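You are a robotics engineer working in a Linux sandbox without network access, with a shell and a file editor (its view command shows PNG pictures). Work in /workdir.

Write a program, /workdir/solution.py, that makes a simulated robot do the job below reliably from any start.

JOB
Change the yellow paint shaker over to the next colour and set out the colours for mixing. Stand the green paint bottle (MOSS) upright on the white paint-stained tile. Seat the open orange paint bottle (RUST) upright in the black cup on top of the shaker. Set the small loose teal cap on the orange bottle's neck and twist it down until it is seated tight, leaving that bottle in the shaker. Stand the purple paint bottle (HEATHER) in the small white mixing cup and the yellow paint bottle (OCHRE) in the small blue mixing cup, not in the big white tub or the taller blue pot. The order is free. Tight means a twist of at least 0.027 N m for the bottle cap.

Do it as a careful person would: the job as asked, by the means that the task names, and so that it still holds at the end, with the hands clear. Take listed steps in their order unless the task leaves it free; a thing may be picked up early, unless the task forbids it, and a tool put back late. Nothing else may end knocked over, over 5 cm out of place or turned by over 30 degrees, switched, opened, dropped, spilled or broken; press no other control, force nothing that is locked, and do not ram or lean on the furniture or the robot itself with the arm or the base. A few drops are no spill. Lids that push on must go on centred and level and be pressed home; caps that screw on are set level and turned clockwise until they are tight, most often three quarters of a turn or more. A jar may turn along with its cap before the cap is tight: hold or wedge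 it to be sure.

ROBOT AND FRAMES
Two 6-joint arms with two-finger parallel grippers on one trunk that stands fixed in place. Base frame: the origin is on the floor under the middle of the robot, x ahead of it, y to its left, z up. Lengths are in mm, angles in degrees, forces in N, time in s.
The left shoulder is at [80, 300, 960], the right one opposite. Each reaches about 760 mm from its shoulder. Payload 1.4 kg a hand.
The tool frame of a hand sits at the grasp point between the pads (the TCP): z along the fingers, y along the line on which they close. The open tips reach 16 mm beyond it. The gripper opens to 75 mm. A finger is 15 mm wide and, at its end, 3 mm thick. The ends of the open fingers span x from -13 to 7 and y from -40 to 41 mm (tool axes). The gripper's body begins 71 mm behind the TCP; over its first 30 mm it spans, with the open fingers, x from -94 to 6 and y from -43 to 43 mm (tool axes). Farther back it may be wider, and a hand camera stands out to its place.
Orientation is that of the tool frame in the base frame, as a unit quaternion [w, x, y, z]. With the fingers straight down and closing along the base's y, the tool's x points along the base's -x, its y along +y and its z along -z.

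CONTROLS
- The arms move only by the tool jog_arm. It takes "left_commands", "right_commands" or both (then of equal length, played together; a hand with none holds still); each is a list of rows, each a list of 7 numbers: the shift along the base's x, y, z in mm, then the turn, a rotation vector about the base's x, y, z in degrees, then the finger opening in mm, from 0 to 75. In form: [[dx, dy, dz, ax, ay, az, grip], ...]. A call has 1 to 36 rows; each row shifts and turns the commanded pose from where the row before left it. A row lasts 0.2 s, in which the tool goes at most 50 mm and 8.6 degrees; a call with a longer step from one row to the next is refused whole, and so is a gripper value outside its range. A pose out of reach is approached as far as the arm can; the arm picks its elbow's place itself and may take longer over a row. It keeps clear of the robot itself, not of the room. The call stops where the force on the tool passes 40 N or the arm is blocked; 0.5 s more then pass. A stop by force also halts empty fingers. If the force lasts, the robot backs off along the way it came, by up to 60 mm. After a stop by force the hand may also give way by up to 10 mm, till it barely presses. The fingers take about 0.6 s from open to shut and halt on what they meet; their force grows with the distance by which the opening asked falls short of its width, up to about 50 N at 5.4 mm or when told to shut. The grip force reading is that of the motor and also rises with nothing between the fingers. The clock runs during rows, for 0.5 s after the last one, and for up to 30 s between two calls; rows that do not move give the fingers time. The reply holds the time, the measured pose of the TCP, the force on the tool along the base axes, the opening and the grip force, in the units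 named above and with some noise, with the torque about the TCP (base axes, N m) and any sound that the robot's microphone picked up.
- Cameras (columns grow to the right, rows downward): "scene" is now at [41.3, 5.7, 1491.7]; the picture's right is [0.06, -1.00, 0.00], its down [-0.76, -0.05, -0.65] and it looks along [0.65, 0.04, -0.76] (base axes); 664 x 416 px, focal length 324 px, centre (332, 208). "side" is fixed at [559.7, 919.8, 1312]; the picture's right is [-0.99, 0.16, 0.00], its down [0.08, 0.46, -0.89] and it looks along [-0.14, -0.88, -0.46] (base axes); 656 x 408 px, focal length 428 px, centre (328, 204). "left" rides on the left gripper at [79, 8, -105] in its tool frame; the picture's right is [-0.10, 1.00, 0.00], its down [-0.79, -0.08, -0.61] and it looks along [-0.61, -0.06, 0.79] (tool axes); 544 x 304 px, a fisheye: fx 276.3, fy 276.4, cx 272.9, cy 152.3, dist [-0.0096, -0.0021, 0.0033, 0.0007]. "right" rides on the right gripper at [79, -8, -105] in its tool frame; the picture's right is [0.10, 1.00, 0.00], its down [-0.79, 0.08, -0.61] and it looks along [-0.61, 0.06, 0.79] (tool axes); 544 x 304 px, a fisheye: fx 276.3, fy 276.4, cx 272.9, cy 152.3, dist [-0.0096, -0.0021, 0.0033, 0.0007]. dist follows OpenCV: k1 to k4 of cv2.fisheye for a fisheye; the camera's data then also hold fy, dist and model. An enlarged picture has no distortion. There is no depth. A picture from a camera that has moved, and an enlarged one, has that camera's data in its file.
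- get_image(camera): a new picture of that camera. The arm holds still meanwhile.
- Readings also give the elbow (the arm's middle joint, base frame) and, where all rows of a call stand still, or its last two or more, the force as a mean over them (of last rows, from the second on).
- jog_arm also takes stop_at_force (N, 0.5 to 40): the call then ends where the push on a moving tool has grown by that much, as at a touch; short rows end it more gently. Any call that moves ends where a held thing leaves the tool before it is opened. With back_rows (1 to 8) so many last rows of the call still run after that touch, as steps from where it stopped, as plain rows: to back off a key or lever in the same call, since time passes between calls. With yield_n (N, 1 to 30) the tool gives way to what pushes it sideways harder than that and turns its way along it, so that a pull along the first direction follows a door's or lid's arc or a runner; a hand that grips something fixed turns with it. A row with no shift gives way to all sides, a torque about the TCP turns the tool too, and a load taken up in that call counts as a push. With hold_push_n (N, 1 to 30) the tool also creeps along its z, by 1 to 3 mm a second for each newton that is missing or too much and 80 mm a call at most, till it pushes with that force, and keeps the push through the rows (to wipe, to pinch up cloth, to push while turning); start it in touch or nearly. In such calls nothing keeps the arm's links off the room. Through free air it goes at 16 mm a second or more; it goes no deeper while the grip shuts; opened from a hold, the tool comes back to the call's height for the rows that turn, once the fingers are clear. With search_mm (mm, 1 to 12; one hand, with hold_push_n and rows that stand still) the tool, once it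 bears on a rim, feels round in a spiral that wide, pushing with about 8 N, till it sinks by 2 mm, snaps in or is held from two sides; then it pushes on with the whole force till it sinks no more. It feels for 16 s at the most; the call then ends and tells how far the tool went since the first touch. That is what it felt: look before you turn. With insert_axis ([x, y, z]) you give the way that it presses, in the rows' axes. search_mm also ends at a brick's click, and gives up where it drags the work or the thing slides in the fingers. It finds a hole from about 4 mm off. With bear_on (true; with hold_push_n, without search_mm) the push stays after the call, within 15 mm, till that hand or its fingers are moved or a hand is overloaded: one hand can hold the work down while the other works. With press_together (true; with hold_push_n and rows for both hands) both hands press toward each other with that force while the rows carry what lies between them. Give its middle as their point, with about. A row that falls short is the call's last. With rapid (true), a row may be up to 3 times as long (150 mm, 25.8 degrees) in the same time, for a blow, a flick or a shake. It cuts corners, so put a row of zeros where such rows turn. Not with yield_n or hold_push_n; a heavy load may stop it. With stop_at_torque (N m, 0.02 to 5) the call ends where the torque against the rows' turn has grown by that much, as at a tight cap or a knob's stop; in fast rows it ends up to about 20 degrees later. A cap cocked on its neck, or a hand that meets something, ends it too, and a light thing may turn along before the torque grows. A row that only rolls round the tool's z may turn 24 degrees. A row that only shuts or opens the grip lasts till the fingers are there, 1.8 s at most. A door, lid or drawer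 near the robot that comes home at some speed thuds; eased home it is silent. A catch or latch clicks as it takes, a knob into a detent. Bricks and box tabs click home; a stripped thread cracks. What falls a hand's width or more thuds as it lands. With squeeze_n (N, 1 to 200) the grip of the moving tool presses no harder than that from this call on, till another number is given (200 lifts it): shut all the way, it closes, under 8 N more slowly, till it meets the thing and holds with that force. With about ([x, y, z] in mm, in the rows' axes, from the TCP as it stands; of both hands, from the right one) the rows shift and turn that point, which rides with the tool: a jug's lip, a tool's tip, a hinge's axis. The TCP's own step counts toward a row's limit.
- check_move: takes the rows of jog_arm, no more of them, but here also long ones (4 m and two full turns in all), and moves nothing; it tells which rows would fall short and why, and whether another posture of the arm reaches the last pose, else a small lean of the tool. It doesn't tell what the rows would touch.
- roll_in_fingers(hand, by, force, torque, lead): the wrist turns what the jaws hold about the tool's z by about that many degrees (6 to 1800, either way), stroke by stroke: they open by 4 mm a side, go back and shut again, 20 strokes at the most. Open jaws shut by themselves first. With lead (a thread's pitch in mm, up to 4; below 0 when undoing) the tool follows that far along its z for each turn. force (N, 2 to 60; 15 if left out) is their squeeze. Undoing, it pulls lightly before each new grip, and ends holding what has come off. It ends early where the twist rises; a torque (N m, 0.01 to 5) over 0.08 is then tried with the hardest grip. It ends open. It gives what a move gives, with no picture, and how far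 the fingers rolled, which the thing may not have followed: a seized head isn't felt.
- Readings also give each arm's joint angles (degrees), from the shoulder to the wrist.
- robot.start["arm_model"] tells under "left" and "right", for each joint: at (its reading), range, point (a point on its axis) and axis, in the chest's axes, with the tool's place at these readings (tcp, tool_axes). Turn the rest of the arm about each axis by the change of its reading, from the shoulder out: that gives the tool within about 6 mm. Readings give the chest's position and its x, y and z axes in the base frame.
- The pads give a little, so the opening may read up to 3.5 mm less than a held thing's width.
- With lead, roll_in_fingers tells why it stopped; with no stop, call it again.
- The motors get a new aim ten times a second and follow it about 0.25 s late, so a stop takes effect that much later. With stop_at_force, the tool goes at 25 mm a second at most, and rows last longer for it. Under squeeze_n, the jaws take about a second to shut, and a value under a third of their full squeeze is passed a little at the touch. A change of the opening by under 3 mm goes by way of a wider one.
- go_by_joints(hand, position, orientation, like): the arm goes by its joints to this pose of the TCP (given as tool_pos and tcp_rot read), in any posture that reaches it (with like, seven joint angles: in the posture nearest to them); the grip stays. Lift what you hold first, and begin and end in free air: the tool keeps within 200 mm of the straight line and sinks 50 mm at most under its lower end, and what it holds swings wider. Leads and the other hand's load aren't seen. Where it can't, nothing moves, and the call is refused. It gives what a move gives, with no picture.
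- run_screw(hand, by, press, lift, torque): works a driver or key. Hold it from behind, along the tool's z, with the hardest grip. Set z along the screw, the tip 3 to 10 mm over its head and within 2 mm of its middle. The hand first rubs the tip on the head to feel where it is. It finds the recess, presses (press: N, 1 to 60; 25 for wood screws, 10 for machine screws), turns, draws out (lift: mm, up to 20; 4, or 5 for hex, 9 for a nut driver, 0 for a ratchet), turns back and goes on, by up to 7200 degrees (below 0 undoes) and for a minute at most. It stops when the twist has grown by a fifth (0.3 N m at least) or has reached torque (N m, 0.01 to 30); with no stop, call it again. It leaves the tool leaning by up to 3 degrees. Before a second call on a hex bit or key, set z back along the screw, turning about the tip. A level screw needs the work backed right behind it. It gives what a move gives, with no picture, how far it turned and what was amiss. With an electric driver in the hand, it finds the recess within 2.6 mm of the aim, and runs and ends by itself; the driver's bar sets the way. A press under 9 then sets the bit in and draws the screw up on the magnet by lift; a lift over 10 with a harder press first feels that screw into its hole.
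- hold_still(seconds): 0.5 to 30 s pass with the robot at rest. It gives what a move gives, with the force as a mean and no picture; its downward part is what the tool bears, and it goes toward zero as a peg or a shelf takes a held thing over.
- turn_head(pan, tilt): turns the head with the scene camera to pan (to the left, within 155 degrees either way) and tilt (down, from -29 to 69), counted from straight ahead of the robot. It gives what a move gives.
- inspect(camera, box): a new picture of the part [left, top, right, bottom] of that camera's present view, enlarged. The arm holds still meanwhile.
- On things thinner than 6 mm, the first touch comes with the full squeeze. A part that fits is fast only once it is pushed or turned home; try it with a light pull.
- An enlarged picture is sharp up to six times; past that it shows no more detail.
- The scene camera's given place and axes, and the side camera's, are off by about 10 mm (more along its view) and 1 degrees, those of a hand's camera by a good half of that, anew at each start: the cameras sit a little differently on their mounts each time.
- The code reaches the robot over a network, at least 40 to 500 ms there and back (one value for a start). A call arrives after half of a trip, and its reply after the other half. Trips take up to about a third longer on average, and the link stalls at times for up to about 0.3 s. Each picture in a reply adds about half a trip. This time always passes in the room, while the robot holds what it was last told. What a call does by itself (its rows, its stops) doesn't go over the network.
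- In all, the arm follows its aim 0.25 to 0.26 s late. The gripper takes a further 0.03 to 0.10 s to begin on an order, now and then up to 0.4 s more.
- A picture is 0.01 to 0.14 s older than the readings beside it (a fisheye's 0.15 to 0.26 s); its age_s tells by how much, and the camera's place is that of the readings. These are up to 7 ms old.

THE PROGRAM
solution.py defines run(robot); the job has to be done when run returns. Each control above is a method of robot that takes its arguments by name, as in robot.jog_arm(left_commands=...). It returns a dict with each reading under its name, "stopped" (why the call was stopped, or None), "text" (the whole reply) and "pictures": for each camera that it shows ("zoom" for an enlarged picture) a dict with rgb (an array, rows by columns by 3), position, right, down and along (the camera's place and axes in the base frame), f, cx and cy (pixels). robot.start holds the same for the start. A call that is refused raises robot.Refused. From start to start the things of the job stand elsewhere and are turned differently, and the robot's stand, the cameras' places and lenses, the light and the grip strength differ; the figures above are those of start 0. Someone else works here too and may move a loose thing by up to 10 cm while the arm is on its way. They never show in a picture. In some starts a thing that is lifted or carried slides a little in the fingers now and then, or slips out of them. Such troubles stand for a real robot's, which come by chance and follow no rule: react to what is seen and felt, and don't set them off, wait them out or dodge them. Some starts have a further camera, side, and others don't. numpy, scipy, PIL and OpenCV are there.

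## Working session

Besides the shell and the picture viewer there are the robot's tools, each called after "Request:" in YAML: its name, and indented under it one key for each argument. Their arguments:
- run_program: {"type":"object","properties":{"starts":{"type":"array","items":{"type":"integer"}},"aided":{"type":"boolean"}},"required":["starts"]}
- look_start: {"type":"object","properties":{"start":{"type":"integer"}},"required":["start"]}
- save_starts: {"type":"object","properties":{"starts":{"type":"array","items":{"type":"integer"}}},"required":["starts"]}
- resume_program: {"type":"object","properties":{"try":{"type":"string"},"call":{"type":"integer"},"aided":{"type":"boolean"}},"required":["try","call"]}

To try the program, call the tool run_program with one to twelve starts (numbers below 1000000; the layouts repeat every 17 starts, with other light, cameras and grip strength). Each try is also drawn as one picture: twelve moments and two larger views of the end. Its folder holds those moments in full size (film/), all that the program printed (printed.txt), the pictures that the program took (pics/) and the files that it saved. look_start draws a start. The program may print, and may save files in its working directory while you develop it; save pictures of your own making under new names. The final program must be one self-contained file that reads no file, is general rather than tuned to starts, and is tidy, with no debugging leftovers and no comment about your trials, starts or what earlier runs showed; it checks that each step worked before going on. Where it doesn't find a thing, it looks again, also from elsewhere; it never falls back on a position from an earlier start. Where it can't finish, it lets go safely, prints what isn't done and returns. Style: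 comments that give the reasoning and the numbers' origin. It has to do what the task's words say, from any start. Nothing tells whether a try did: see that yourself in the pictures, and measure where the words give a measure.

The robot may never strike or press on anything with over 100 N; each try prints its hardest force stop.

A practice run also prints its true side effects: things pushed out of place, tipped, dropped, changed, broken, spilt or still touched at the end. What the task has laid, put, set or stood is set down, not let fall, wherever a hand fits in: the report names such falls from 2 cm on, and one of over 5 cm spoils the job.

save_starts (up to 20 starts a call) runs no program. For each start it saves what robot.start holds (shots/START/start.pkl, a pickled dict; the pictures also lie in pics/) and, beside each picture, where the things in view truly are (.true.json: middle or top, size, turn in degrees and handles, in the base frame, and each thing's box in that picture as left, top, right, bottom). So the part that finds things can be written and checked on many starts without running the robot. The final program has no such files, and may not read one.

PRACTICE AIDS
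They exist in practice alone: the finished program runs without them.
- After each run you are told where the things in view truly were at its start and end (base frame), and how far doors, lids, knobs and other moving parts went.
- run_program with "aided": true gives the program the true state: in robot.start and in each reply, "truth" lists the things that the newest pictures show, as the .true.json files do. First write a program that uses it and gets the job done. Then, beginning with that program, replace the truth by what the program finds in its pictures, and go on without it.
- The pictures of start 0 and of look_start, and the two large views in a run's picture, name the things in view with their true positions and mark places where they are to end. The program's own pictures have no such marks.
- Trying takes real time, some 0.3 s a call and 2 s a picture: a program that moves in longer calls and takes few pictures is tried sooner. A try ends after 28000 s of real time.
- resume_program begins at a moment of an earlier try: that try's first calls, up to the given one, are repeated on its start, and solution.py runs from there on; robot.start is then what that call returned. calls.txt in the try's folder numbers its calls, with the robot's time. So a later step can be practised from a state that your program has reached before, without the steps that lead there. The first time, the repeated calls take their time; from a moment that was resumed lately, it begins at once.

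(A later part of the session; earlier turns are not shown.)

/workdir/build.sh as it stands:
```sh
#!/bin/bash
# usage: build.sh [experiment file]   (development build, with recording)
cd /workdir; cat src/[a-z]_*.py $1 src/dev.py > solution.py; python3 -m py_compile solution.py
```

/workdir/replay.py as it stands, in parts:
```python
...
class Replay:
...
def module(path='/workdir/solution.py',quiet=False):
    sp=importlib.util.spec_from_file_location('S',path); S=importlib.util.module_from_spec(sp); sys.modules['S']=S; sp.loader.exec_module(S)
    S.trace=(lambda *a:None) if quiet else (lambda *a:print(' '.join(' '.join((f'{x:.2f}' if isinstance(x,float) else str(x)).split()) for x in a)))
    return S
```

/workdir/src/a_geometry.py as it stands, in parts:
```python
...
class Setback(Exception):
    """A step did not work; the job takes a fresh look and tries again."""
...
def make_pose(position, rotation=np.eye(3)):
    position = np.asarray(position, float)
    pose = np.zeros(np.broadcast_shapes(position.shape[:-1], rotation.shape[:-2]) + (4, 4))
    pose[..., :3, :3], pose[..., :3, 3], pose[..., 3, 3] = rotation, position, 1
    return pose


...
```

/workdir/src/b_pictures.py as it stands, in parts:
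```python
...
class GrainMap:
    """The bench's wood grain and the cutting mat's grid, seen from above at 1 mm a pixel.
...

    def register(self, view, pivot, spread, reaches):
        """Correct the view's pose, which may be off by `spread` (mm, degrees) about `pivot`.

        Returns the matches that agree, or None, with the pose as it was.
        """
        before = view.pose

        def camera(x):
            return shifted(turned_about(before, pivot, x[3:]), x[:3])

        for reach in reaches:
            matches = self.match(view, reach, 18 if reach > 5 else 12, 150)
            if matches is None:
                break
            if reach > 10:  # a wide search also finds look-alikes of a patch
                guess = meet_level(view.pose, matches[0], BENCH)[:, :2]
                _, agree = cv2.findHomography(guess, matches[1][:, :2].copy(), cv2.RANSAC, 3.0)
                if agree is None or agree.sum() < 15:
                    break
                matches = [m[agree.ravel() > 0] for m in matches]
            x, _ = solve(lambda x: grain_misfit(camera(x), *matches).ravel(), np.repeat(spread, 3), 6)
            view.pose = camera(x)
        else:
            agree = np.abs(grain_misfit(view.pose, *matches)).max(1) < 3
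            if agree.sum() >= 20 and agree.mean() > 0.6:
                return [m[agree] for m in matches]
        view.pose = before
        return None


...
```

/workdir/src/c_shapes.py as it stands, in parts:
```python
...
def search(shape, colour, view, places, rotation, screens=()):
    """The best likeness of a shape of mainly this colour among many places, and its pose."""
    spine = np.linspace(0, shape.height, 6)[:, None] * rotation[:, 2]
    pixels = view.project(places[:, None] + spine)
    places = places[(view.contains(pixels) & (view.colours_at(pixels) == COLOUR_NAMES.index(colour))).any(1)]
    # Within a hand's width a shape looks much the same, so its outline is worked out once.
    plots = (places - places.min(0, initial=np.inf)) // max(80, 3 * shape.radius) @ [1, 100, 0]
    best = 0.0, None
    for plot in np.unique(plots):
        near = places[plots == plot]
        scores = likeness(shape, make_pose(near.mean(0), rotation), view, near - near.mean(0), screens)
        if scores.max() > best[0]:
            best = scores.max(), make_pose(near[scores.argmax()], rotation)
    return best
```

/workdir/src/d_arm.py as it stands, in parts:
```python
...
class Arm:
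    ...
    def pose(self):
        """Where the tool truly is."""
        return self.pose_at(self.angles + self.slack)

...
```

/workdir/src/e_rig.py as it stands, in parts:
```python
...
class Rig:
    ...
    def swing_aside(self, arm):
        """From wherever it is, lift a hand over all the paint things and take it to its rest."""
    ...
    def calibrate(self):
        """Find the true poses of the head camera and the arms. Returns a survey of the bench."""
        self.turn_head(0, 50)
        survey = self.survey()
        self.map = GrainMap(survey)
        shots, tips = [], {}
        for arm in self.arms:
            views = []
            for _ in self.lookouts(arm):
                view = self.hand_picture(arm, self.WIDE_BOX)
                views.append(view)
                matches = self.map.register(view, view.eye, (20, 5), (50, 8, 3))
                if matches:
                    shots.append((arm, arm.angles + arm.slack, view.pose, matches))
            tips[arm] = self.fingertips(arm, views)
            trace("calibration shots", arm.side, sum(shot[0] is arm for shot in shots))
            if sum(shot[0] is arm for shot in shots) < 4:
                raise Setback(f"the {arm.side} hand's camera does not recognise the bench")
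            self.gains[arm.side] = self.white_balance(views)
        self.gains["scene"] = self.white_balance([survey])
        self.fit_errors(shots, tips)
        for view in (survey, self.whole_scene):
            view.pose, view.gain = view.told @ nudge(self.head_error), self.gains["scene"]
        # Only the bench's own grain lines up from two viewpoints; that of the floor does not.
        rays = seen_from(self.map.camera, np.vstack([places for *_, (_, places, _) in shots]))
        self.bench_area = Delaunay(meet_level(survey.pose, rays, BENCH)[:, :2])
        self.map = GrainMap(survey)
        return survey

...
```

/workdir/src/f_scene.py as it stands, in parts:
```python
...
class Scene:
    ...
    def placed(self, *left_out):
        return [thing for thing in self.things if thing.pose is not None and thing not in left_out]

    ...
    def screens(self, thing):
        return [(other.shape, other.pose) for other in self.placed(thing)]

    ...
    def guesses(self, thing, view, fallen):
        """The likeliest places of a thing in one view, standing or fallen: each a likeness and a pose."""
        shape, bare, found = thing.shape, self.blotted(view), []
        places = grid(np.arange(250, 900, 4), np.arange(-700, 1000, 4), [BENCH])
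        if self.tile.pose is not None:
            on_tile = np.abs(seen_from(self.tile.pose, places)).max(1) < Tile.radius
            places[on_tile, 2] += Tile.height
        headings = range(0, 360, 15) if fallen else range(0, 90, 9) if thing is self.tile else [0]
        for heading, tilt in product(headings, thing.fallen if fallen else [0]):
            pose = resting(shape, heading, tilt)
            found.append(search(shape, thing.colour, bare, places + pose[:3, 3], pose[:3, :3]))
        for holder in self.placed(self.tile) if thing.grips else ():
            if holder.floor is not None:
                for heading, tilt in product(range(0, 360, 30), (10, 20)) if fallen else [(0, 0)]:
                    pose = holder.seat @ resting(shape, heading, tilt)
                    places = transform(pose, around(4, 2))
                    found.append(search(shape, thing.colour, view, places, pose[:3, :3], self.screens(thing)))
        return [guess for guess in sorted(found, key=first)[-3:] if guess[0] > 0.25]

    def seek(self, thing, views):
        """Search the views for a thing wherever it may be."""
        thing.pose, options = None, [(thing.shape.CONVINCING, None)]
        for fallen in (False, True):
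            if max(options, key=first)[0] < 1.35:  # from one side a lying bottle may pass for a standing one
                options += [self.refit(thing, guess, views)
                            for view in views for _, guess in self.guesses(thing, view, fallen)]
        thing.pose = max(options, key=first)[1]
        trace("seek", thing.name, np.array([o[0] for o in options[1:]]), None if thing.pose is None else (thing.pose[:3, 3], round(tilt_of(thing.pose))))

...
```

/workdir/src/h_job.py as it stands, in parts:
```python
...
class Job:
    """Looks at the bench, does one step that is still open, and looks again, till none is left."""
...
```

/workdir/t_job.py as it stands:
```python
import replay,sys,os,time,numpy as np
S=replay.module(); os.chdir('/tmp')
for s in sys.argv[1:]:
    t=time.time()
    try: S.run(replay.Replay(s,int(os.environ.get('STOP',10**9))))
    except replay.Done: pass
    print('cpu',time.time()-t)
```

View /workdir/v/a.png

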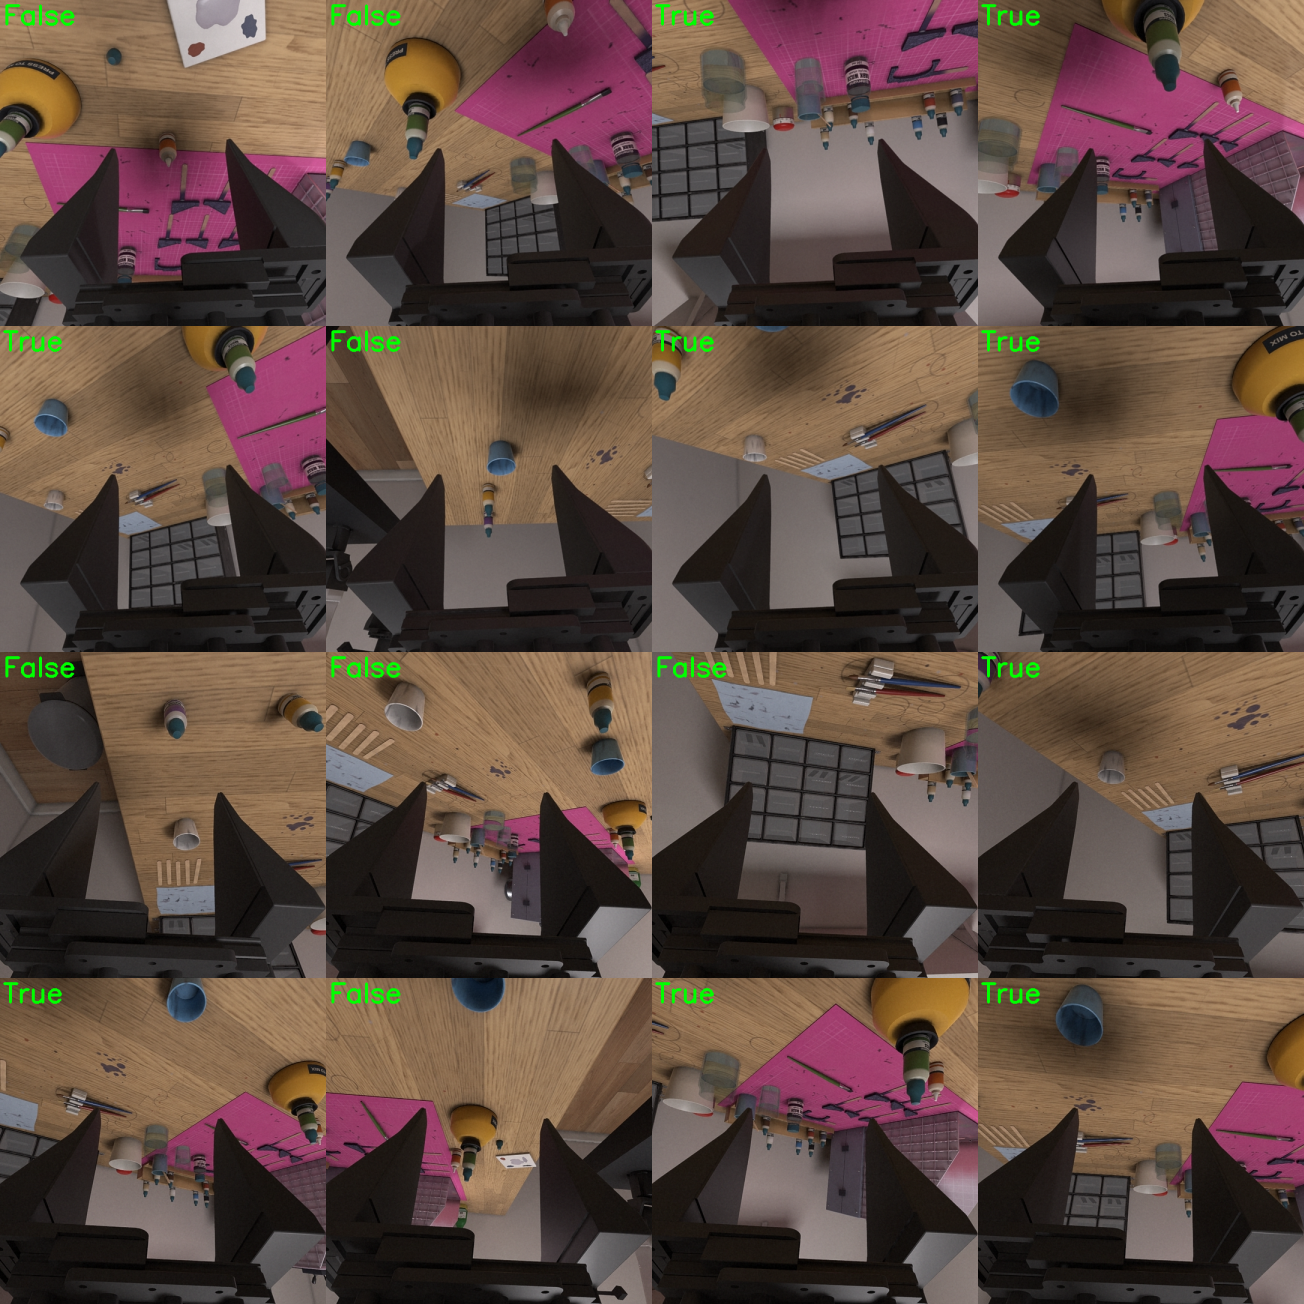

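View /workdir/v/b.png

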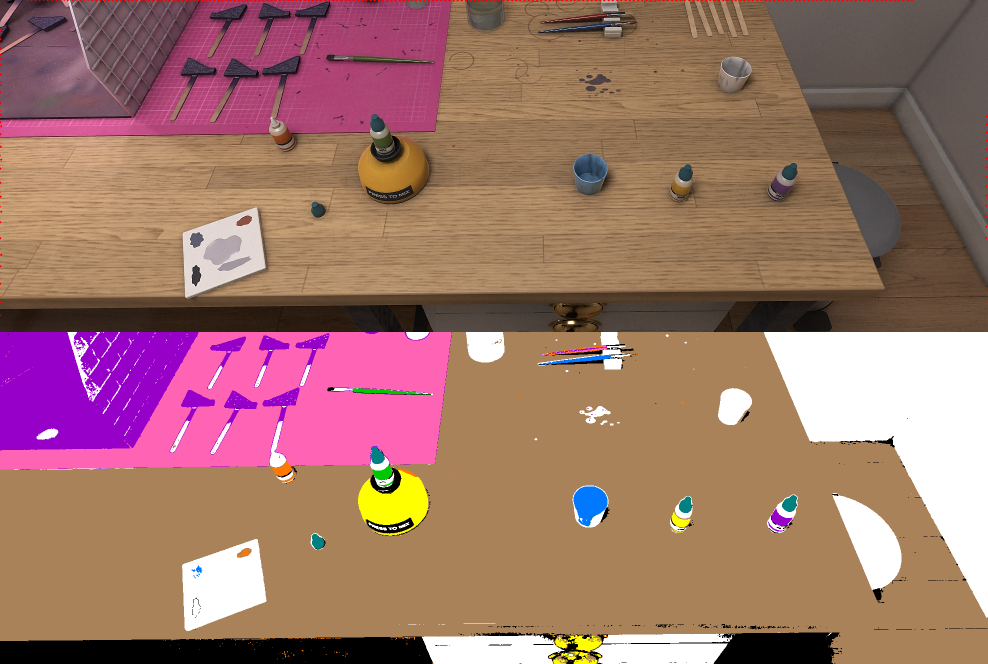

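```bash
cd /workdir && cat > t_dbg.py <<'E'
import replay,sys,os,time,numpy as np,cv2,pickle,mont
S=replay.module(); os.chdir('/tmp')
run=sys.argv[1]
R=replay.Replay(run)
job=S.Job(R); rig=job.rig
ogm=S.grain_misfit; orig=S.GrainMap.register; last=[0]
def gm(*a): last[0]=ogm(*a); return last[0]
def reg(self,view,*a):
    r=orig(self,view,*a); print(' ->',None if r is None else len(r[0]), np.percentile(np.abs(last[0]).max(1),[25,50,75,90])); return r
S.GrainMap.register=reg; S.grain_misfit=gm
for arm in rig.arms: rig.swing_aside(arm)
sv=rig.calibrate()
sc=job.scene
os_=S.search
def search(*a):
    r=os_(*a); print('search',r[0],None if r[1] is None else r[1][:3,3]); return r
S.search=search
sc.seek(sc.shaker,[sv]); sc.seek(sc.tile,[sv]);sc.seek(sc.white_cup,[sv])
E
python3 t_dbg.py 008_start15
```

```text
 -> None [1.93 2.94 4.54 7.18]
 -> None [2.98 4.16 5.71 7.48]
 -> 140 [0.69 1.11 1.78 2.51]
 -> 104 [1.54 2.3  3.07 4.43]
 -> 105 [1.28 2.21 3.37 6.44]
 -> None [1.17 2.19 3.98 5.47]
 -> 141 [0.78 1.21 1.8  2.72]
 -> 127 [0.91 1.76 2.36 3.41]
calibration shots left 5
 -> None [1.33 2.64 4.38 6.  ]
 -> None [1.64 2.54 3.99 7.16]
 -> None [ 9.77 12.75 22.66 24.77]
 -> 133 [1.16 1.89 2.59 3.28]
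 -> 117 [1.06 1.97 2.86 4.01]
 -> None [1.83 3.18 4.81 7.35]
 -> 128 [0.88 1.5  2.23 3.33]
 -> 135 [1.   1.72 2.46 3.25]
calibration shots right 4
calibrated left [-0.96 0.53 0.43 1.54 1.33 0.29 5.73 -4.58 -2.04 -0.18 0.25 -0.1 0.18 -0.43 -2.42 0.01 -0.99 0. ]
calibrated right [ 0.9 0.86 0.2 -1.86 -1.52 -2.05 -3.07 4.54 1.05 0.27 0.11 0.22 -0.04 0.51 -0.42 -0.25 -1.25 0. ]
head [ 3.35 14.82 -16.62 -0.66 -1.34 -0.35] rms 0.76 tips [-0.6 0.01 0.29 0.05 0.37 -0.2 -0.46 0.3 ]
search 0.6969559005816875 [466. 212. 800.]
seek shaker [1.32] (array([466.12, 210.66, 800. ]), 0)
seek tile [] None
search 0.8547512169253298 [854. 232. 800.]
seek white cup [0.] None
```

```bash
cd /workdir && python3 - <<'E'
import re
def sub(f,a,b,n=1):
    s=open(f).read(); assert s.count(a)>=1,(f,a); open(f,'w').write(s.replace(a,b) if n==0 else s.replace(a,b,n))
open('ed.py','w').write('''def sub(f,a,b):
    f='/workdir/src/'+[x for x in __import__('os').listdir('/workdir/src') if x.startswith(f+'_') or x==f+'.py'][0]
    s=open(f).read(); assert s.count(a)==1,(f,s.count(a),a); open(f,'w').write(s.replace(a,b))
''')
E
python3 - <<'E'
from ed import sub
sub('b','''    def register(self, view, pivot, spread, reaches):
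        """Correct the view's pose, which may be off by `spread` (mm, degrees) about `pivot`.

        Returns the matches that agree, or None, with the pose as it was.''','''    def register(self, view, pivot, spread, reaches, tolerance=3):
        """Correct the view's pose, which may be off by `spread` (mm, degrees) about `pivot`.

        Returns the matches that agree within `tolerance` standard deviations, or None, with the pose as it was.''')
sub('b','.max(1) < 3\n','.max(1) < tolerance\n')
sub('e','''                matches = self.map.register(view, view.eye, (20, 5), (50, 8, 3))
''','''                # Until the head's tilt is known the map is a little warped, so no pose fits it closely.
                matches = self.map.register(view, view.eye, (20, 5), (50, 8, 3), 10)
''')
sub('c','''"""The best likeness of a shape of mainly this colour among many places, and its pose."""''','''"""The likeliest of many places for a shape of mainly this colour: each a likeness and a pose."""''')
sub('c','''    best = 0.0, None
    for plot in np.unique(plots):''','''    for plot in np.unique(plots):''')
sub('c','''        if scores.max() > best[0]:
            best = scores.max(), make_pose(near[scores.argmax()], rotation)
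    return best
''','''        yield scores.max(), make_pose(near[scores.argmax()], rotation)
''')
sub('f','found.append(search(shape, thing.colour, bare, places + pose[:3, 3], pose[:3, :3]))','found += search(shape, thing.colour, bare, places + pose[:3, 3], pose[:3, :3])')
sub('f','found.append(search(shape, thing.colour, view, places, pose[:3, :3], self.screens(thing)))','found += search(shape, thing.colour, view, places, pose[:3, :3], self.screens(thing))')
sub('f','sorted(found, key=first)[-3:]','sorted(found, key=first)[-5:]')
sub('f','''            if max(options, key=first)[0] < 1.35:  # from one side a lying bottle may pass for a standing one
''','''            # From one side a lying bottle may just pass for a standing one.
            if max(options, key=first)[0] < thing.shape.CONVINCING + 0.3:
''')
E
./build.sh; STOP=48 python3 t_job.py 008_start15 008_start9
```

```text
TRUTH bottle[470,200,900]t0y-90 tile[351,414,803]t0y-67 bottle[527,376,834]t0y-165 bottle[430,-350,834]t0y-90 cup[641,-333,821]t0y-58 bottle[430,-210,834]t0y-90 cup[451,-84,821]t0y-11 cap[430,-350,863]t0y-90 cap[410,300,811]t0y-90
TRUTH cap[470,200,929]t0y-90 shaker[470,200,828]t0y-90
TRUTH cap[430,-210,863]t0y-90
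calibration shots left 8
calibration shots right 7
calibrated left [-0.79 0.46 0.66 1.41 1.4 0.4 5.43 -4.42 -2.07 -0.14 0.33 -0.05 0.07 -0.44 -2.3 0.01 -1.03 0. ]
calibrated right [ 0.92 0.65 0.45 -1.72 -1.49 -1.96 -3.28 4.63 1.28 0.29 0.14 0.28 0.07 0.52 -1.69 -0.18 -1.37 0. ]
head [ 3.76 14.98 -16.78 -0.72 -1.29 -0.25] rms 0.91 tips [-0.71 -0.24 0.5 -0.34 0.12 -0.05 0.15 0.2 ]
seek shaker [0.39 0.46 0.85 1.3 ] (array([465.45, 209.65, 800. ]), 0)
seek tile [1.12 1.14 1.8 1.7 1.7 ] (array([340.61, 418.44, 800. ]), 0)
seek white cup [0.78 1.6 1.2 1.6 0. ] (array([ 646.44, -318.31, 800. ]), 0)
seek blue cup [1.55] (array([450.96, -74.37, 800. ]), 0)
seek green bottle [1.68] (array([464.04, 209.09, 866. ]), 0)
seek purple bottle [0.71 0. 0. 0.7 1.55] (array([ 436.54, -340.06, 800. ]), 0)
seek yellow bottle [1.45] (array([ 433.46, -200.35, 800. ]), 0)
seek orange bottle [1.52 1.52] (array([517.36, 385.75, 800. ]), 0)
seek cap [1.79] (array([402.19, 307.34, 800. ]), 0)
STEP stand the green bottle on the tile
plan green bottle 1.11 ('left', (61, 6.5, 17.3), 38, -10)
travel left 0 0 25.00
replay diverged at 47 inspect jog_arm
cpu 11.8438720703125
TRUTH bottle[520,200,900]t0y-90 tile[477,501,803]t0y-24 bottle[545,284,834]t0y160 bottle[480,-350,834]t0y-90 cup[471,-272,821]t0y-163 bottle[480,-210,834]t0y-90 cup[586,-45,821]t0y17 cap[480,-350,863]t0y-90
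TRUTH cap[460,300,811]t0y-90 cap[520,200,929]t0y-90 shaker[520,200,828]t0y-90
TRUTH cap[480,-210,863]t0y-90
calibration shots left 8
calibration shots right 8
calibrated left [-0.24 0.55 0.7 -2.62 0.34 -0.98 1.45 -0.8 -5.89 0.3 -0.31 0.33 -2.19 -0.3 -2.11 -0. -1.27 0. ]
calibrated right [-0.24 0.61 0.42 -1.61 -1.63 1.56 5.33 0.53 -7.99 0.03 0.03 -0.24 2.08 0.16 -1.77 -0.27 -1.13 -0. ]
head [ -6.54 -13.08 4.46 -1.06 0.12 1.21] rms 0.94 tips [ 0.69 -0.73 -1.03 0.34 0.55 0.22 -0.83 -0.1 ]
seek shaker [0.47 0.84 0.87 0.88 1.32] (array([525.59, 204.07, 800. ]), 0)
seek tile [1.2 1.12 1.3 1.47 1.43] (array([480.81, 502.43, 800. ]), 0)
seek white cup [0.93 1.01 0.89 0.93 1.66] (array([ 476.93, -267.08, 800. ]), 0)
seek blue cup [1.58] (array([590.4 , -40.74, 800. ]), 0)
seek green bottle [1.63] (array([524.32, 203.6 , 866. ]), 0)
seek purple bottle [0.83 0.51 0. 0.62 1.51] (array([ 486.46, -345.05, 800. ]), 0)
seek yellow bottle [1.44 1.44] (array([ 486.02, -205.33, 800. ]), 0)
seek orange bottle [0.4 0.55 0.61 1.38] (array([549.44, 287.48, 800. ]), 0)
seek cap [1.79] (array([464.31, 302.94, 800. ]), 0)
STEP stand the green bottle on the tile
plan green bottle 1.02 ('left', (61, 6.5, 17.3), 38, -10)
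travel left 0 0 25.00
replay diverged at 45 inspect jog_arm
cpu 11.7163827419281
```

Request:
run_program:
  starts: [0,9]
  aided: true

```text
start 0: the program ran to its end; ended at 423 s after 427 calls; force stops 0; side effects: none; picture: runs/013_start0/film.png
truly, at the start (base frame, mm): paint bottle middle [520.0, 150.0, 900.0], turned -90.0 degrees; palette tile middle [538.0, 426.0, 803.0], turned -11.0 degrees; paint bottle middle [512.0, 240.0, 834.0], turned -106.0 degrees; paint shaker cup top [520.0, 150.0, 866.0], turned -90.0 degrees; paint bottle middle [480.0, -400.0, 834.0], turned -90.0 degrees; mixing cup middle [633.0, -426.0, 821.0], turned 66.0 degrees; paint bottle middle [480.0, -260.0, 834.0], turned -90.0 degrees; mixing cup middle [648.0, -121.0, 821.0], turned 20.0 degrees; bottle cap middle [480.0, -260.0, 863.0], turned -90.0 degrees; bottle cap middle [460.0, 250.0, 811.0], turned -90.0 degrees; bottle cap middle [520.0, 150.0, 929.0], turned -90.0 degrees; shaker cup middle [520.0, 150.0, 865.0], slid to -0.0 (shut 0.0, open 4.0); paint shaker middle [520.0, 150.0, 828.0], turned -90.0 degrees; bottle cap middle [480.0, -400.0, 863.0], turned -90.0 degrees
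truly, at the end (base frame, mm): paint bottle middle [537.0, 425.0, 841.0], turned -49.0 degrees; palette tile middle [538.0, 426.0, 803.0], turned -11.0 degrees; paint bottle middle [518.0, 151.0, 900.0], turned -116.0 degrees; paint shaker cup top [520.0, 150.0, 866.0], turned -90.0 degrees; paint bottle middle [480.0, -400.0, 834.0], turned -90.0 degrees; mixing cup middle [633.0, -426.0, 821.0], turned 66.0 degrees; paint bottle middle [480.0, -260.0, 834.0], turned -90.0 degrees; mixing cup middle [648.0, -121.0, 821.0], turned 20.0 degrees; bottle cap middle [480.0, -400.0, 863.0], turned -90.0 degrees; bottle cap middle [537.0, 425.0, 870.0], turned -49.0 degrees
truly, parts that move: shaker cup slides from 0 (shut) to 4 (open) mm: -0 at the start, -0 to 0.2 on the way, -0 at the end
The cap turned by 401 degrees and then held against 0.08 N m.
Setback while trying to stand the purple bottle in the white cup: something else is on the white cup.
Setback while trying to stand the purple bottle in the white cup: something else is on the white cup.
Setback while trying to stand the yellow bottle in the blue cup: something else is on the blue cup.
Setback while trying to stand the yellow bottle in the blue cup: something else is on the blue cup.
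Setback while trying to stand the purple bottle in the white cup: something else is on the white cup.
Setback while trying to stand the purple bottle in the white cup: something else is on the white cup.
Setback while trying to stand the yellow bottle in the blue cup: something else is on the blue cup.
Setback while trying to stand the yellow bottle in the blue cup: something else is on the blue cup.
Setback while trying to stand the purple bottle in the white cup: something else is on the white cup.
Setback while trying to stand the purple bottle in the white cup: something else is on the white cup.
Setback while trying to stand the yellow bottle in the blue cup: something else is on the blue cup.
Setback while trying to stand the yellow bottle in the blue cup: something else is on the blue cup.
Not done: stand the purple bottle in the white cup; stand the yellow bottle in the blue cup.

start 9: the program ran to its end; ended at 495 s after 387 calls; force stops 0; side effects: none; picture: runs/013_start9/film.png
truly, at the start (base frame, mm): paint bottle middle [520.0, 200.0, 900.0], turned -90.0 degrees; palette tile middle [477.0, 501.0, 803.0], turned -24.0 degrees; paint bottle middle [545.0, 284.0, 834.0], turned 160.0 degrees; paint shaker cup top [520.0, 200.0, 866.0], turned -90.0 degrees; paint bottle middle [480.0, -350.0, 834.0], turned -90.0 degrees; mixing cup middle [471.0, -272.0, 821.0], turned -163.0 degrees; paint bottle middle [480.0, -210.0, 834.0], turned -90.0 degrees; mixing cup middle [586.0, -45.0, 821.0], turned 17.0 degrees; bottle cap middle [480.0, -350.0, 863.0], turned -90.0 degrees; bottle cap middle [480.0, -210.0, 863.0], turned -90.0 degrees; bottle cap middle [460.0, 300.0, 811.0], turned -90.0 degrees; bottle cap middle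 [520.0, 200.0, 929.0], turned -90.0 degrees; top bench drawer unit drawer middle [643.0, -80.0, 623.0], slid to 0.0 (shut 0.0, open 475.0); shaker cup middle [520.0, 200.0, 865.0], slid to -0.0 (shut 0.0, open 4.0); paint shaker middle [520.0, 200.0, 828.0], turned -90.0 degrees
truly, at the end (base frame, mm): paint bottle middle [477.0, 503.0, 841.0], turned -54.0 degrees; palette tile middle [477.0, 501.0, 803.0], turned -24.0 degrees; paint bottle middle [520.0, 201.0, 900.0], turned -176.0 degrees; paint shaker cup top [520.0, 200.0, 866.0], turned -90.0 degrees; paint bottle middle [480.0, -350.0, 834.0], turned -90.0 degrees; mixing cup middle [471.0, -272.0, 821.0], turned -163.0 degrees; paint bottle middle [480.0, -210.0, 834.0], turned -90.0 degrees; mixing cup middle [586.0, -45.0, 821.0], turned 17.0 degrees; bottle cap middle [477.0, 503.0, 870.0], turned -54.0 degrees; bottle cap middle [480.0, -350.0, 863.0], turned -90.0 degrees
truly, parts that move: top bench drawer unit drawer slides from 0 (shut) to 475 (open) mm: 0 at the start, 0 to 0 on the way, 0 at the end; shaker cup slides from 0 (shut) to 4 (open) mm: -0 at the start, -0 to 0.3 on the way, -0 at the end
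The cap turned by 411 degrees and then held against 0.08 N m.
Setback while trying to stand the purple bottle in the white cup: something else is on the white cup.
Setback while trying to stand the purple bottle in the white cup: something else is on the white cup.
Setback while trying to stand the yellow bottle in the blue cup: something else is on the blue cup.
Setback while trying to stand the yellow bottle in the blue cup: something else is on the blue cup.
Setback while trying to stand the purple bottle in the white cup: something else is on the white cup.
Setback while trying to stand the purple bottle in the white cup: something else is on the white cup.
Setback while trying to stand the yellow bottle in the blue cup: something else is on the blue cup.
Setback while trying to stand the yellow bottle in the blue cup: something else is on the blue cup.
Setback while trying to stand the purple bottle in the white cup: something else is on the white cup.
Setback while trying to stand the purple bottle in the white cup: something else is on the white cup.
Setback while trying to stand the yellow bottle in the blue cup: something else is on the blue cup.
Setback while trying to stand the yellow bottle in the blue cup: something else is on the blue cup.
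Not done: stand the purple bottle in the white cup; stand the yellow bottle in the blue cup.
```

```bash
cd /workdir && python3 - <<'E'
from ed import sub
sub('h','for other in self.scene.placed(thing)):\n            raise Setback(f"something','for other in self.scene.placed(thing, holder)):\n            raise Setback(f"something')
E
awk '/STEP stand the purple/{exit} {print}' runs/013_start0/notes.txt | cut -c1-200 | grep -v "confirm \(purple\|yellow\|white\|blue\)"
```

```text
[5 10s] TRUTH bottle[520,150,900]t0y-90 tile[538,426,803]t0y-11 bottle[512,240,834]t0y-106 bottle[480,-400,834]t0y-90 cup[633,-426,821]t0y66 bottle[480,-260,834]t0y-90 cup[648,-121,821]t0y20 cap[480,-
[15 14s] TRUTH cap[460,250,811]t0y-90 cap[520,150,929]t0y-90 shaker[520,150,828]t0y-90
[23 28s] TRUTH cap[480,-260,863]t0y-90
[30 42s] calibration shots left 8
[47 74s] calibration shots right 8
[47 74s] calibrated left [-1.37 -0.32 0.96 1.89 -1.46 2.71 -1.3 -2.45 0.18 0.06 0.14 -0.7 0.92 2.6 -3.89 0.14 -0.46 0. ]
[47 74s] calibrated right [ 1.33 0.21 0.81 -1.45 0.51 3.38 0.85 1.85 -2.52 0.56 0.17 -0.33 -0.86 -2.63 -1.9 0.03 -0.95 0. ]
[47 74s] head [-1.46 10.36 10.58 -0.12 0.29 -0.5 ] rms 0.94 tips [ 0.84 -0.04 -1.51 0.13 0.74 0.63 -0.18 -0.87]
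[47 74s] seek shaker [0.57 0.5 0.77 0.83 1.31] (array([513.53, 156.99, 800. ]), 0)
[47 74s] seek tile [1.15 1.16 1.74 1.76 1.78] (array([524.35, 431.24, 800. ]), 0)
[47 74s] seek white cup [0.77 0.73 1.1 0.84 1.67] (array([ 634.86, -414.5 , 800. ]), 0)
[47 74s] seek blue cup [1.61 1.61 1.61 1.61] (array([ 644.1 , -111.04, 800. ]), 0)
[47 74s] seek green bottle [1.62] (array([512.03, 156.49, 866. ]), 0)
[47 74s] seek purple bottle [0.37 0.63 0.45 0.9 1.54] (array([ 482.42, -391.63, 800. ]), 0)
[47 74s] seek yellow bottle [1.49 1.5 ] (array([ 479.97, -252.38, 800. ]), 0)
[47 74s] seek orange bottle [0.59 1.35] (array([502.88, 246.22, 800. ]), 0)
[47 74s] seek cap [1.8] (array([450.7 , 255.08, 800. ]), 0)
[47 74s] STEP stand the green bottle on the tile
[47 74s] plan green bottle 1.06 ('left', (61, 6.5, 17.3), 38, -20)
[47 74s] travel left 0 0 25.00
[51 85s] reg left [ 0.59 -0.73 1.27] [ 0.73 -0.26 1.27]
[51 85s] confirm green bottle 1.53 [0.06 0.15 0. ] 0.00
[53 88s] reg left [ 0.44 0.13 -0.08] [ 1.1 -0.37 1.19]
[53 88s] confirm green bottle 1.62 [-0.14 0.08 0. ] 0.00
[58 95s] gripped green bottle [ 0.55 -0.41 0.84] 15.80
[60 96s] TRUTH bottle[516,150,925]t1y-90 cap[516,150,953]t1y-90
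[60 96s] in hand green bottle [0.83 1.04 1.04 1.04 1.03 1.04] [-2.21 1.66 -1.12] 1.01 15.80
[60 96s] travel left 0 4 14.49
[63 102s] TRUTH bottle[537,425,859]t0y-49 cap[537,424,887]t0y-49
[63 102s] reg left [ 0.27 -0.23 -0.58] [ 1.37 -0.61 0.61]
[64 102s] confirm tile 1.46 [0.07 0.79 0. ] 0.00
[65 102s] in hand green bottle [1.07] [0.05 0.06 0.06] 0.37 15.80
[68 106s] come to 20 [-2.41 -0.64 17.38]
[69 107s] come to 11 [-2.04 -0.59 8.88]
[70 107s] TRUTH bottle[536,426,850]t1y-49 cap[536,426,878]t1y-49
[70 107s] reg left [-0.3 0.45 -0.51] [ 1.2 -0.64 0.1 ]
[71 107s] in hand green bottle [1.04] [0.13 0.03 0.02] 0.29 15.80
[72 109s] come to 4 [-1.64 0.31 2.53]
[73 110s] come to 1 [-2.04 -1.47 0.84]
[75 114s] travel left 0 0 25.00
[77 117s] TRUTH bottle[537,425,841]t0y-49 cap[537,425,870]t0y-49
[88 117s] confirm shaker 1.41 [-0.13 -0.02 0. ] 0.00
[88 117s] confirm tile 1.65 [0.56 3.9 0. ] 0.00
[88 117s] confirm green bottle 1.39 [-0.73 -0.81 0. ] 0.00
[88 117s] confirm orange bottle 1.37 [-0.09 0.03 0. ] 0.00
[88 117s] confirm cap 1.80 [-0.1 -0. 0. ] 0.00
[88 117s] STEP seat the orange bottle in the shaker
[88 117s] plan orange bottle 1.34 ('left', (34, 6.5, 25), 38, -10)
[88 117s] travel left 0 0 25.00
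[92 125s] reg left [ 0.83 -0.41 1.56] [ 2.07 -0.76 1.66]
[92 125s] confirm orange bottle 1.24 [-0.03 -0.1 0. ] 0.00
[94 128s] reg left [ 0.01 0.01 -0.46] [ 2.08 -0.75 1.2 ]
[94 128s] confirm orange bottle 1.40 [0.08 0.05 0. ] 0.00
[97 133s] gripped orange bottle [0.13 0.07 0.77] 24.20
[99 135s] TRUTH bottle[507,241,851]t1y-107
[99 135s] in hand orange bottle [0.75 0.49 0.9 0.89 0.89 0.9 ] [-2.49 0.56 -0.46] 1.33 24.20
[99 135s] travel left 4 8 13.32
[103 140s] TRUTH bottle[520,149,931]t1y-117
[103 140s] reg left [-1.17 -0.57 -0.37] [ 1.11 -0.7 0.84]
[104 140s] confirm shaker 1.49 [-0.65 -0.3 0. ] 0.00
[105 140s] in hand orange bottle [1.03] [-0.42 0.1 0.27] 0.26 24.20
[107 143s] come to 30 [-1.07 0.71 26.72]
[108 145s] come to 11 [-1.98 1.32 9.38]
[109 145s] TRUTH bottle[519,150,910]t0y-117
[109 145s] reg left [-0.13 -0.73 0.19] [ 1.2 -0.75 1.04]
[110 145s] in hand orange bottle [1.1] [ 0.03 -0.02 -0.09] 0.05 24.20
[114 149s] come to 4 [0.61 0. 2.96]
[115 150s] come to 1 [-1.07 0.59 -0.48]
[117 154s] travel left 0 0 25.00
[119 158s] TRUTH bottle[520,150,900]t0y-117
[130 158s] confirm shaker 1.39 [0.65 0.23 0. ] 0.00
[130 158s] confirm tile 1.76 [-0.82 -4.85 0. ] 0.00
[130 158s] confirm green bottle 1.40 [-0.02 -0.07 0. ] 0.00
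[130 158s] confirm orange bottle 1.57 [-0.74 0.12 0. ] 0.00
[130 158s] confirm cap 1.80 [-0.04 -0.08 0. ] 0.00
[130 158s] STEP set the cap on the orange bottle
[130 158s] plan cap 2.63 ('left', (11.7, 6.5, 17.3), 38, -10)
[130 158s] travel left 0 0 25.00
[134 166s] reg left [1.35 0.55 1.25] [ 2.55 -0.2 2.29]
[134 166s] confirm cap 1.73 [0.13 0.1 0. ] 0.00
[136 168s] reg left [ 0.41 -0.73 -0.44] [ 3.04 -0.29 1.86]
[136 168s] confirm cap 1.58 [-0.11 0.07 0. ] 0.00
[140 175s] gripped cap [-0.99 -0.25 0.25] 16.70
[142 176s] TRUTH cap[460,249,831]t0y-89
[142 176s] in hand cap [1.32] [-0.63 0.1 0.25] 0.50 16.70
[142 176s] travel left 0 4 14.50
[145 181s] TRUTH cap[518,149,963]t1y-99
[145 181s] reg left [-2.28 -0.02 -0.92] [0.99 0.38 0.94]
[146 181s] confirm orange bottle 1.44 [0.1 0.12 0. ] 0.00
[147 181s] in hand cap [1.38] [-0.61 0.3 0.26] 0.22 16.70
[148 183s] come to 35 [ 1.54 -0.92 33.91]
[154 189s] come to 11 [-0.17 0.2 10.5 ]
[155 189s] TRUTH cap[521,148,941]t1y-99
[155 189s] reg left [-0.43 -1.35 -0.32] [0.99 0.34 0.62]
[156 189s] in hand cap [1.42] [-0.07 0.04 0.01] 0.11 16.60
[157 191s] come to 4 [ 0.16 -0.51 5.43]
[159 193s] come to 1 [-0.43 0.42 1.56]
[161 197s] travel left 0 0 25.00
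[174 201s] confirm shaker 1.36 [0.11 0.09 0. ] 0.00
[174 201s] confirm tile 1.74 [0.12 0.07 0. ] 0.00
[174 201s] confirm green bottle 1.40 [0.07 0.09 0. ] 0.00
[174 201s] confirm orange bottle 1.57 [-0.05 -0.08 0. ] 0.00
[174 201s] confirm cap 1.74 [-0.1 -0.15 0. ] 0.00
[174 201s] STEP twist the cap tight
[174 201s] twist plan (np.float64(1.587800050694112), 100, -35, -85)
[174 201s] travel right 0 0 25.00
[177 212s] TRUTH cap[520,150,931]t0y-100
[177 212s] confirm orange bottle 1.63 [-0.03 -0.05 0. ] 0.00
[178 212s] close in right 0.97 [1.08 0.38 0.93] [0. 0. 0.]
[180 214s] close in right 0.87 [ 0.49 0.03 -0.16] [-1.13 -0.15 -0.88]
[185 220s] travel left 0 0 25.00
[188 226s] TRUTH bottle[519,150,900]t0y-117 cap[519,150,931]t0y-99
[188 226s] confirm orange bottle 1.42 [-1.26 -0.21 0. ] 0.00
[189 226s] close in left 0.73 [-1.73 0.74 -2.05] [0.99 0.34 0.62]
[191 229s] close in left 0.83 [-0.41 0.68 0.74] [2.15 0.03 2.91]
[198 243s] stroke 49.20 0 16.00 23.80 [2.89 0.36 1.1 ]
[205 258s] stroke 98.49 0 15.80 23.80 [2.2 0.44 0.83]
[209 271s] stroke 148.04 0 16.40 23.80 [ 2.48 0.55 -0.2 ]
[218 289s] stroke 197.32 0 16.80 23.80 [2.4 0.34 0.73]
[225 304s] stroke 246.99 0 16.90 23.80 [2.08 0.63 0.14]
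[233 320s] stroke 296.55 0 16.90 23.80 [ 2.19 0.53 -0.18]
[241 337s] stroke 346.01 0 16.90 23.80 [2.31 0.14 1.38]
[249 352s] stroke 395.39 0 16.40 23.80 [ 2.52 -0.14 0.64]
[256 361s] STOPPED stopped in row 3 (left hand): the torque grew by the amount asked; the commanded pose is now the measured one
[256 361s] stroke 398.05 1 16.20 23.80 [ 1.15 2.29 -1.17]
[261 366s] STOPPED stopped in row 3 (left hand): the torque grew by the amount asked; the commanded pose is now the measured one
[261 366s] stroke 400.75 2 16.20 23.80 [ 0.87 2.46 -0.37]
[265 370s] TRUTH bottle[518,151,900]t0y-116 cap[519,151,929]t0y-99
[265 370s] cap gap [-0.08 0.05 -0.27] 0.65 0.76 0.64
[269 377s] travel left 0 0 25.00
[270 382s] travel right 0 0 19.53
[283 388s] confirm shaker 1.36 [-0.12 -0.06 0. ] 0.00
[283 388s] confirm tile 1.76 [-0.12 -0.03 0. ] 0.00
[283 388s] confirm green bottle 1.39 [-0.11 -0.09 0. ] 0.00
[283 388s] confirm orange bottle 1.52 [-0.52 0.88 0. ] 0.00
[283 388s] confirm cap 1.82 [-3.56 0. 0. ] 0.00
```

View /workdir/runs/013_start0/film.png

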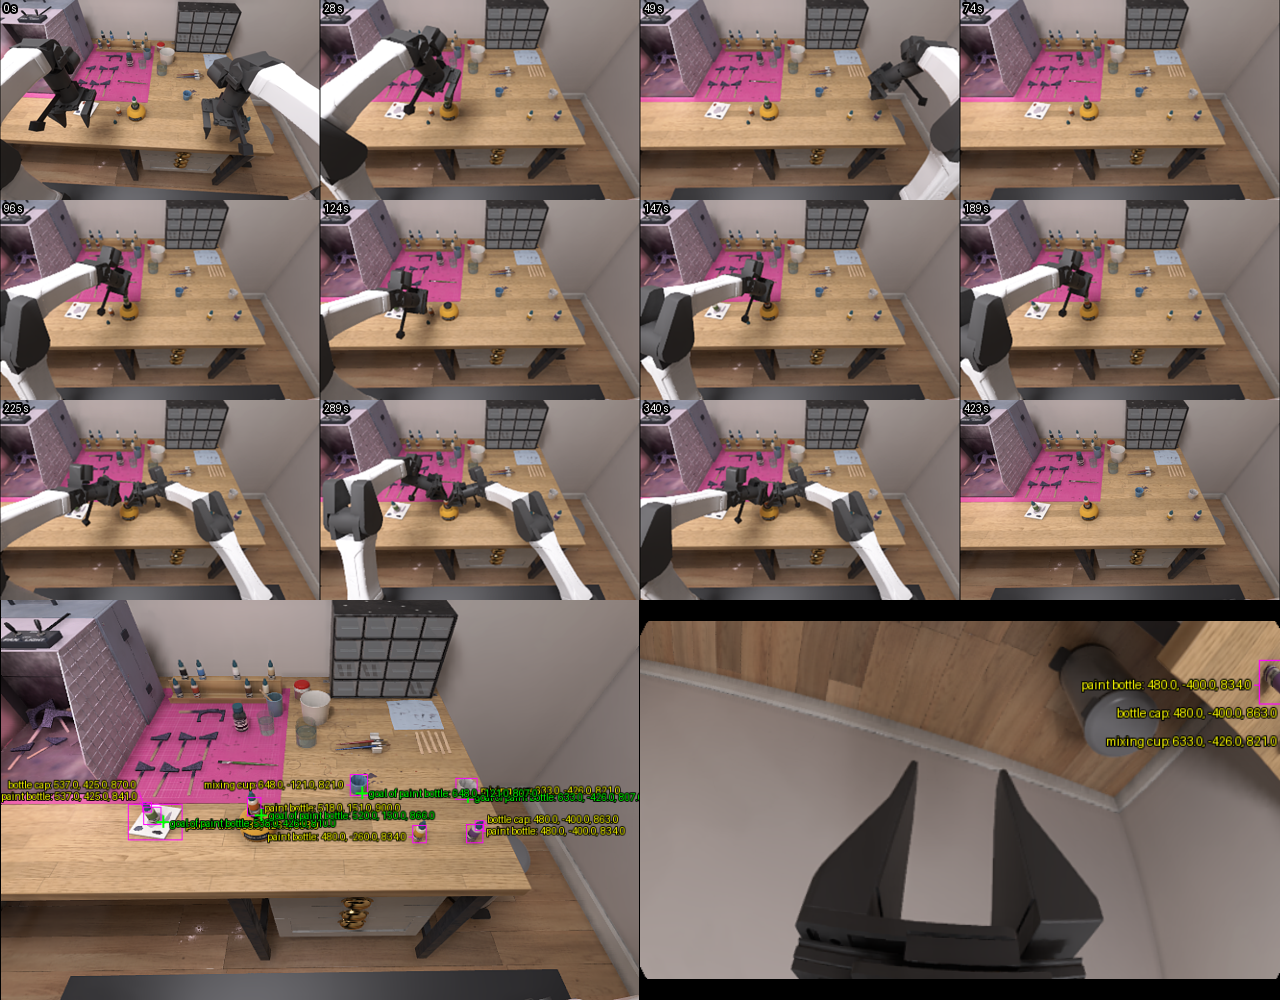

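```bash
cd /workdir && ./build.sh
```

```text
(no output)
```

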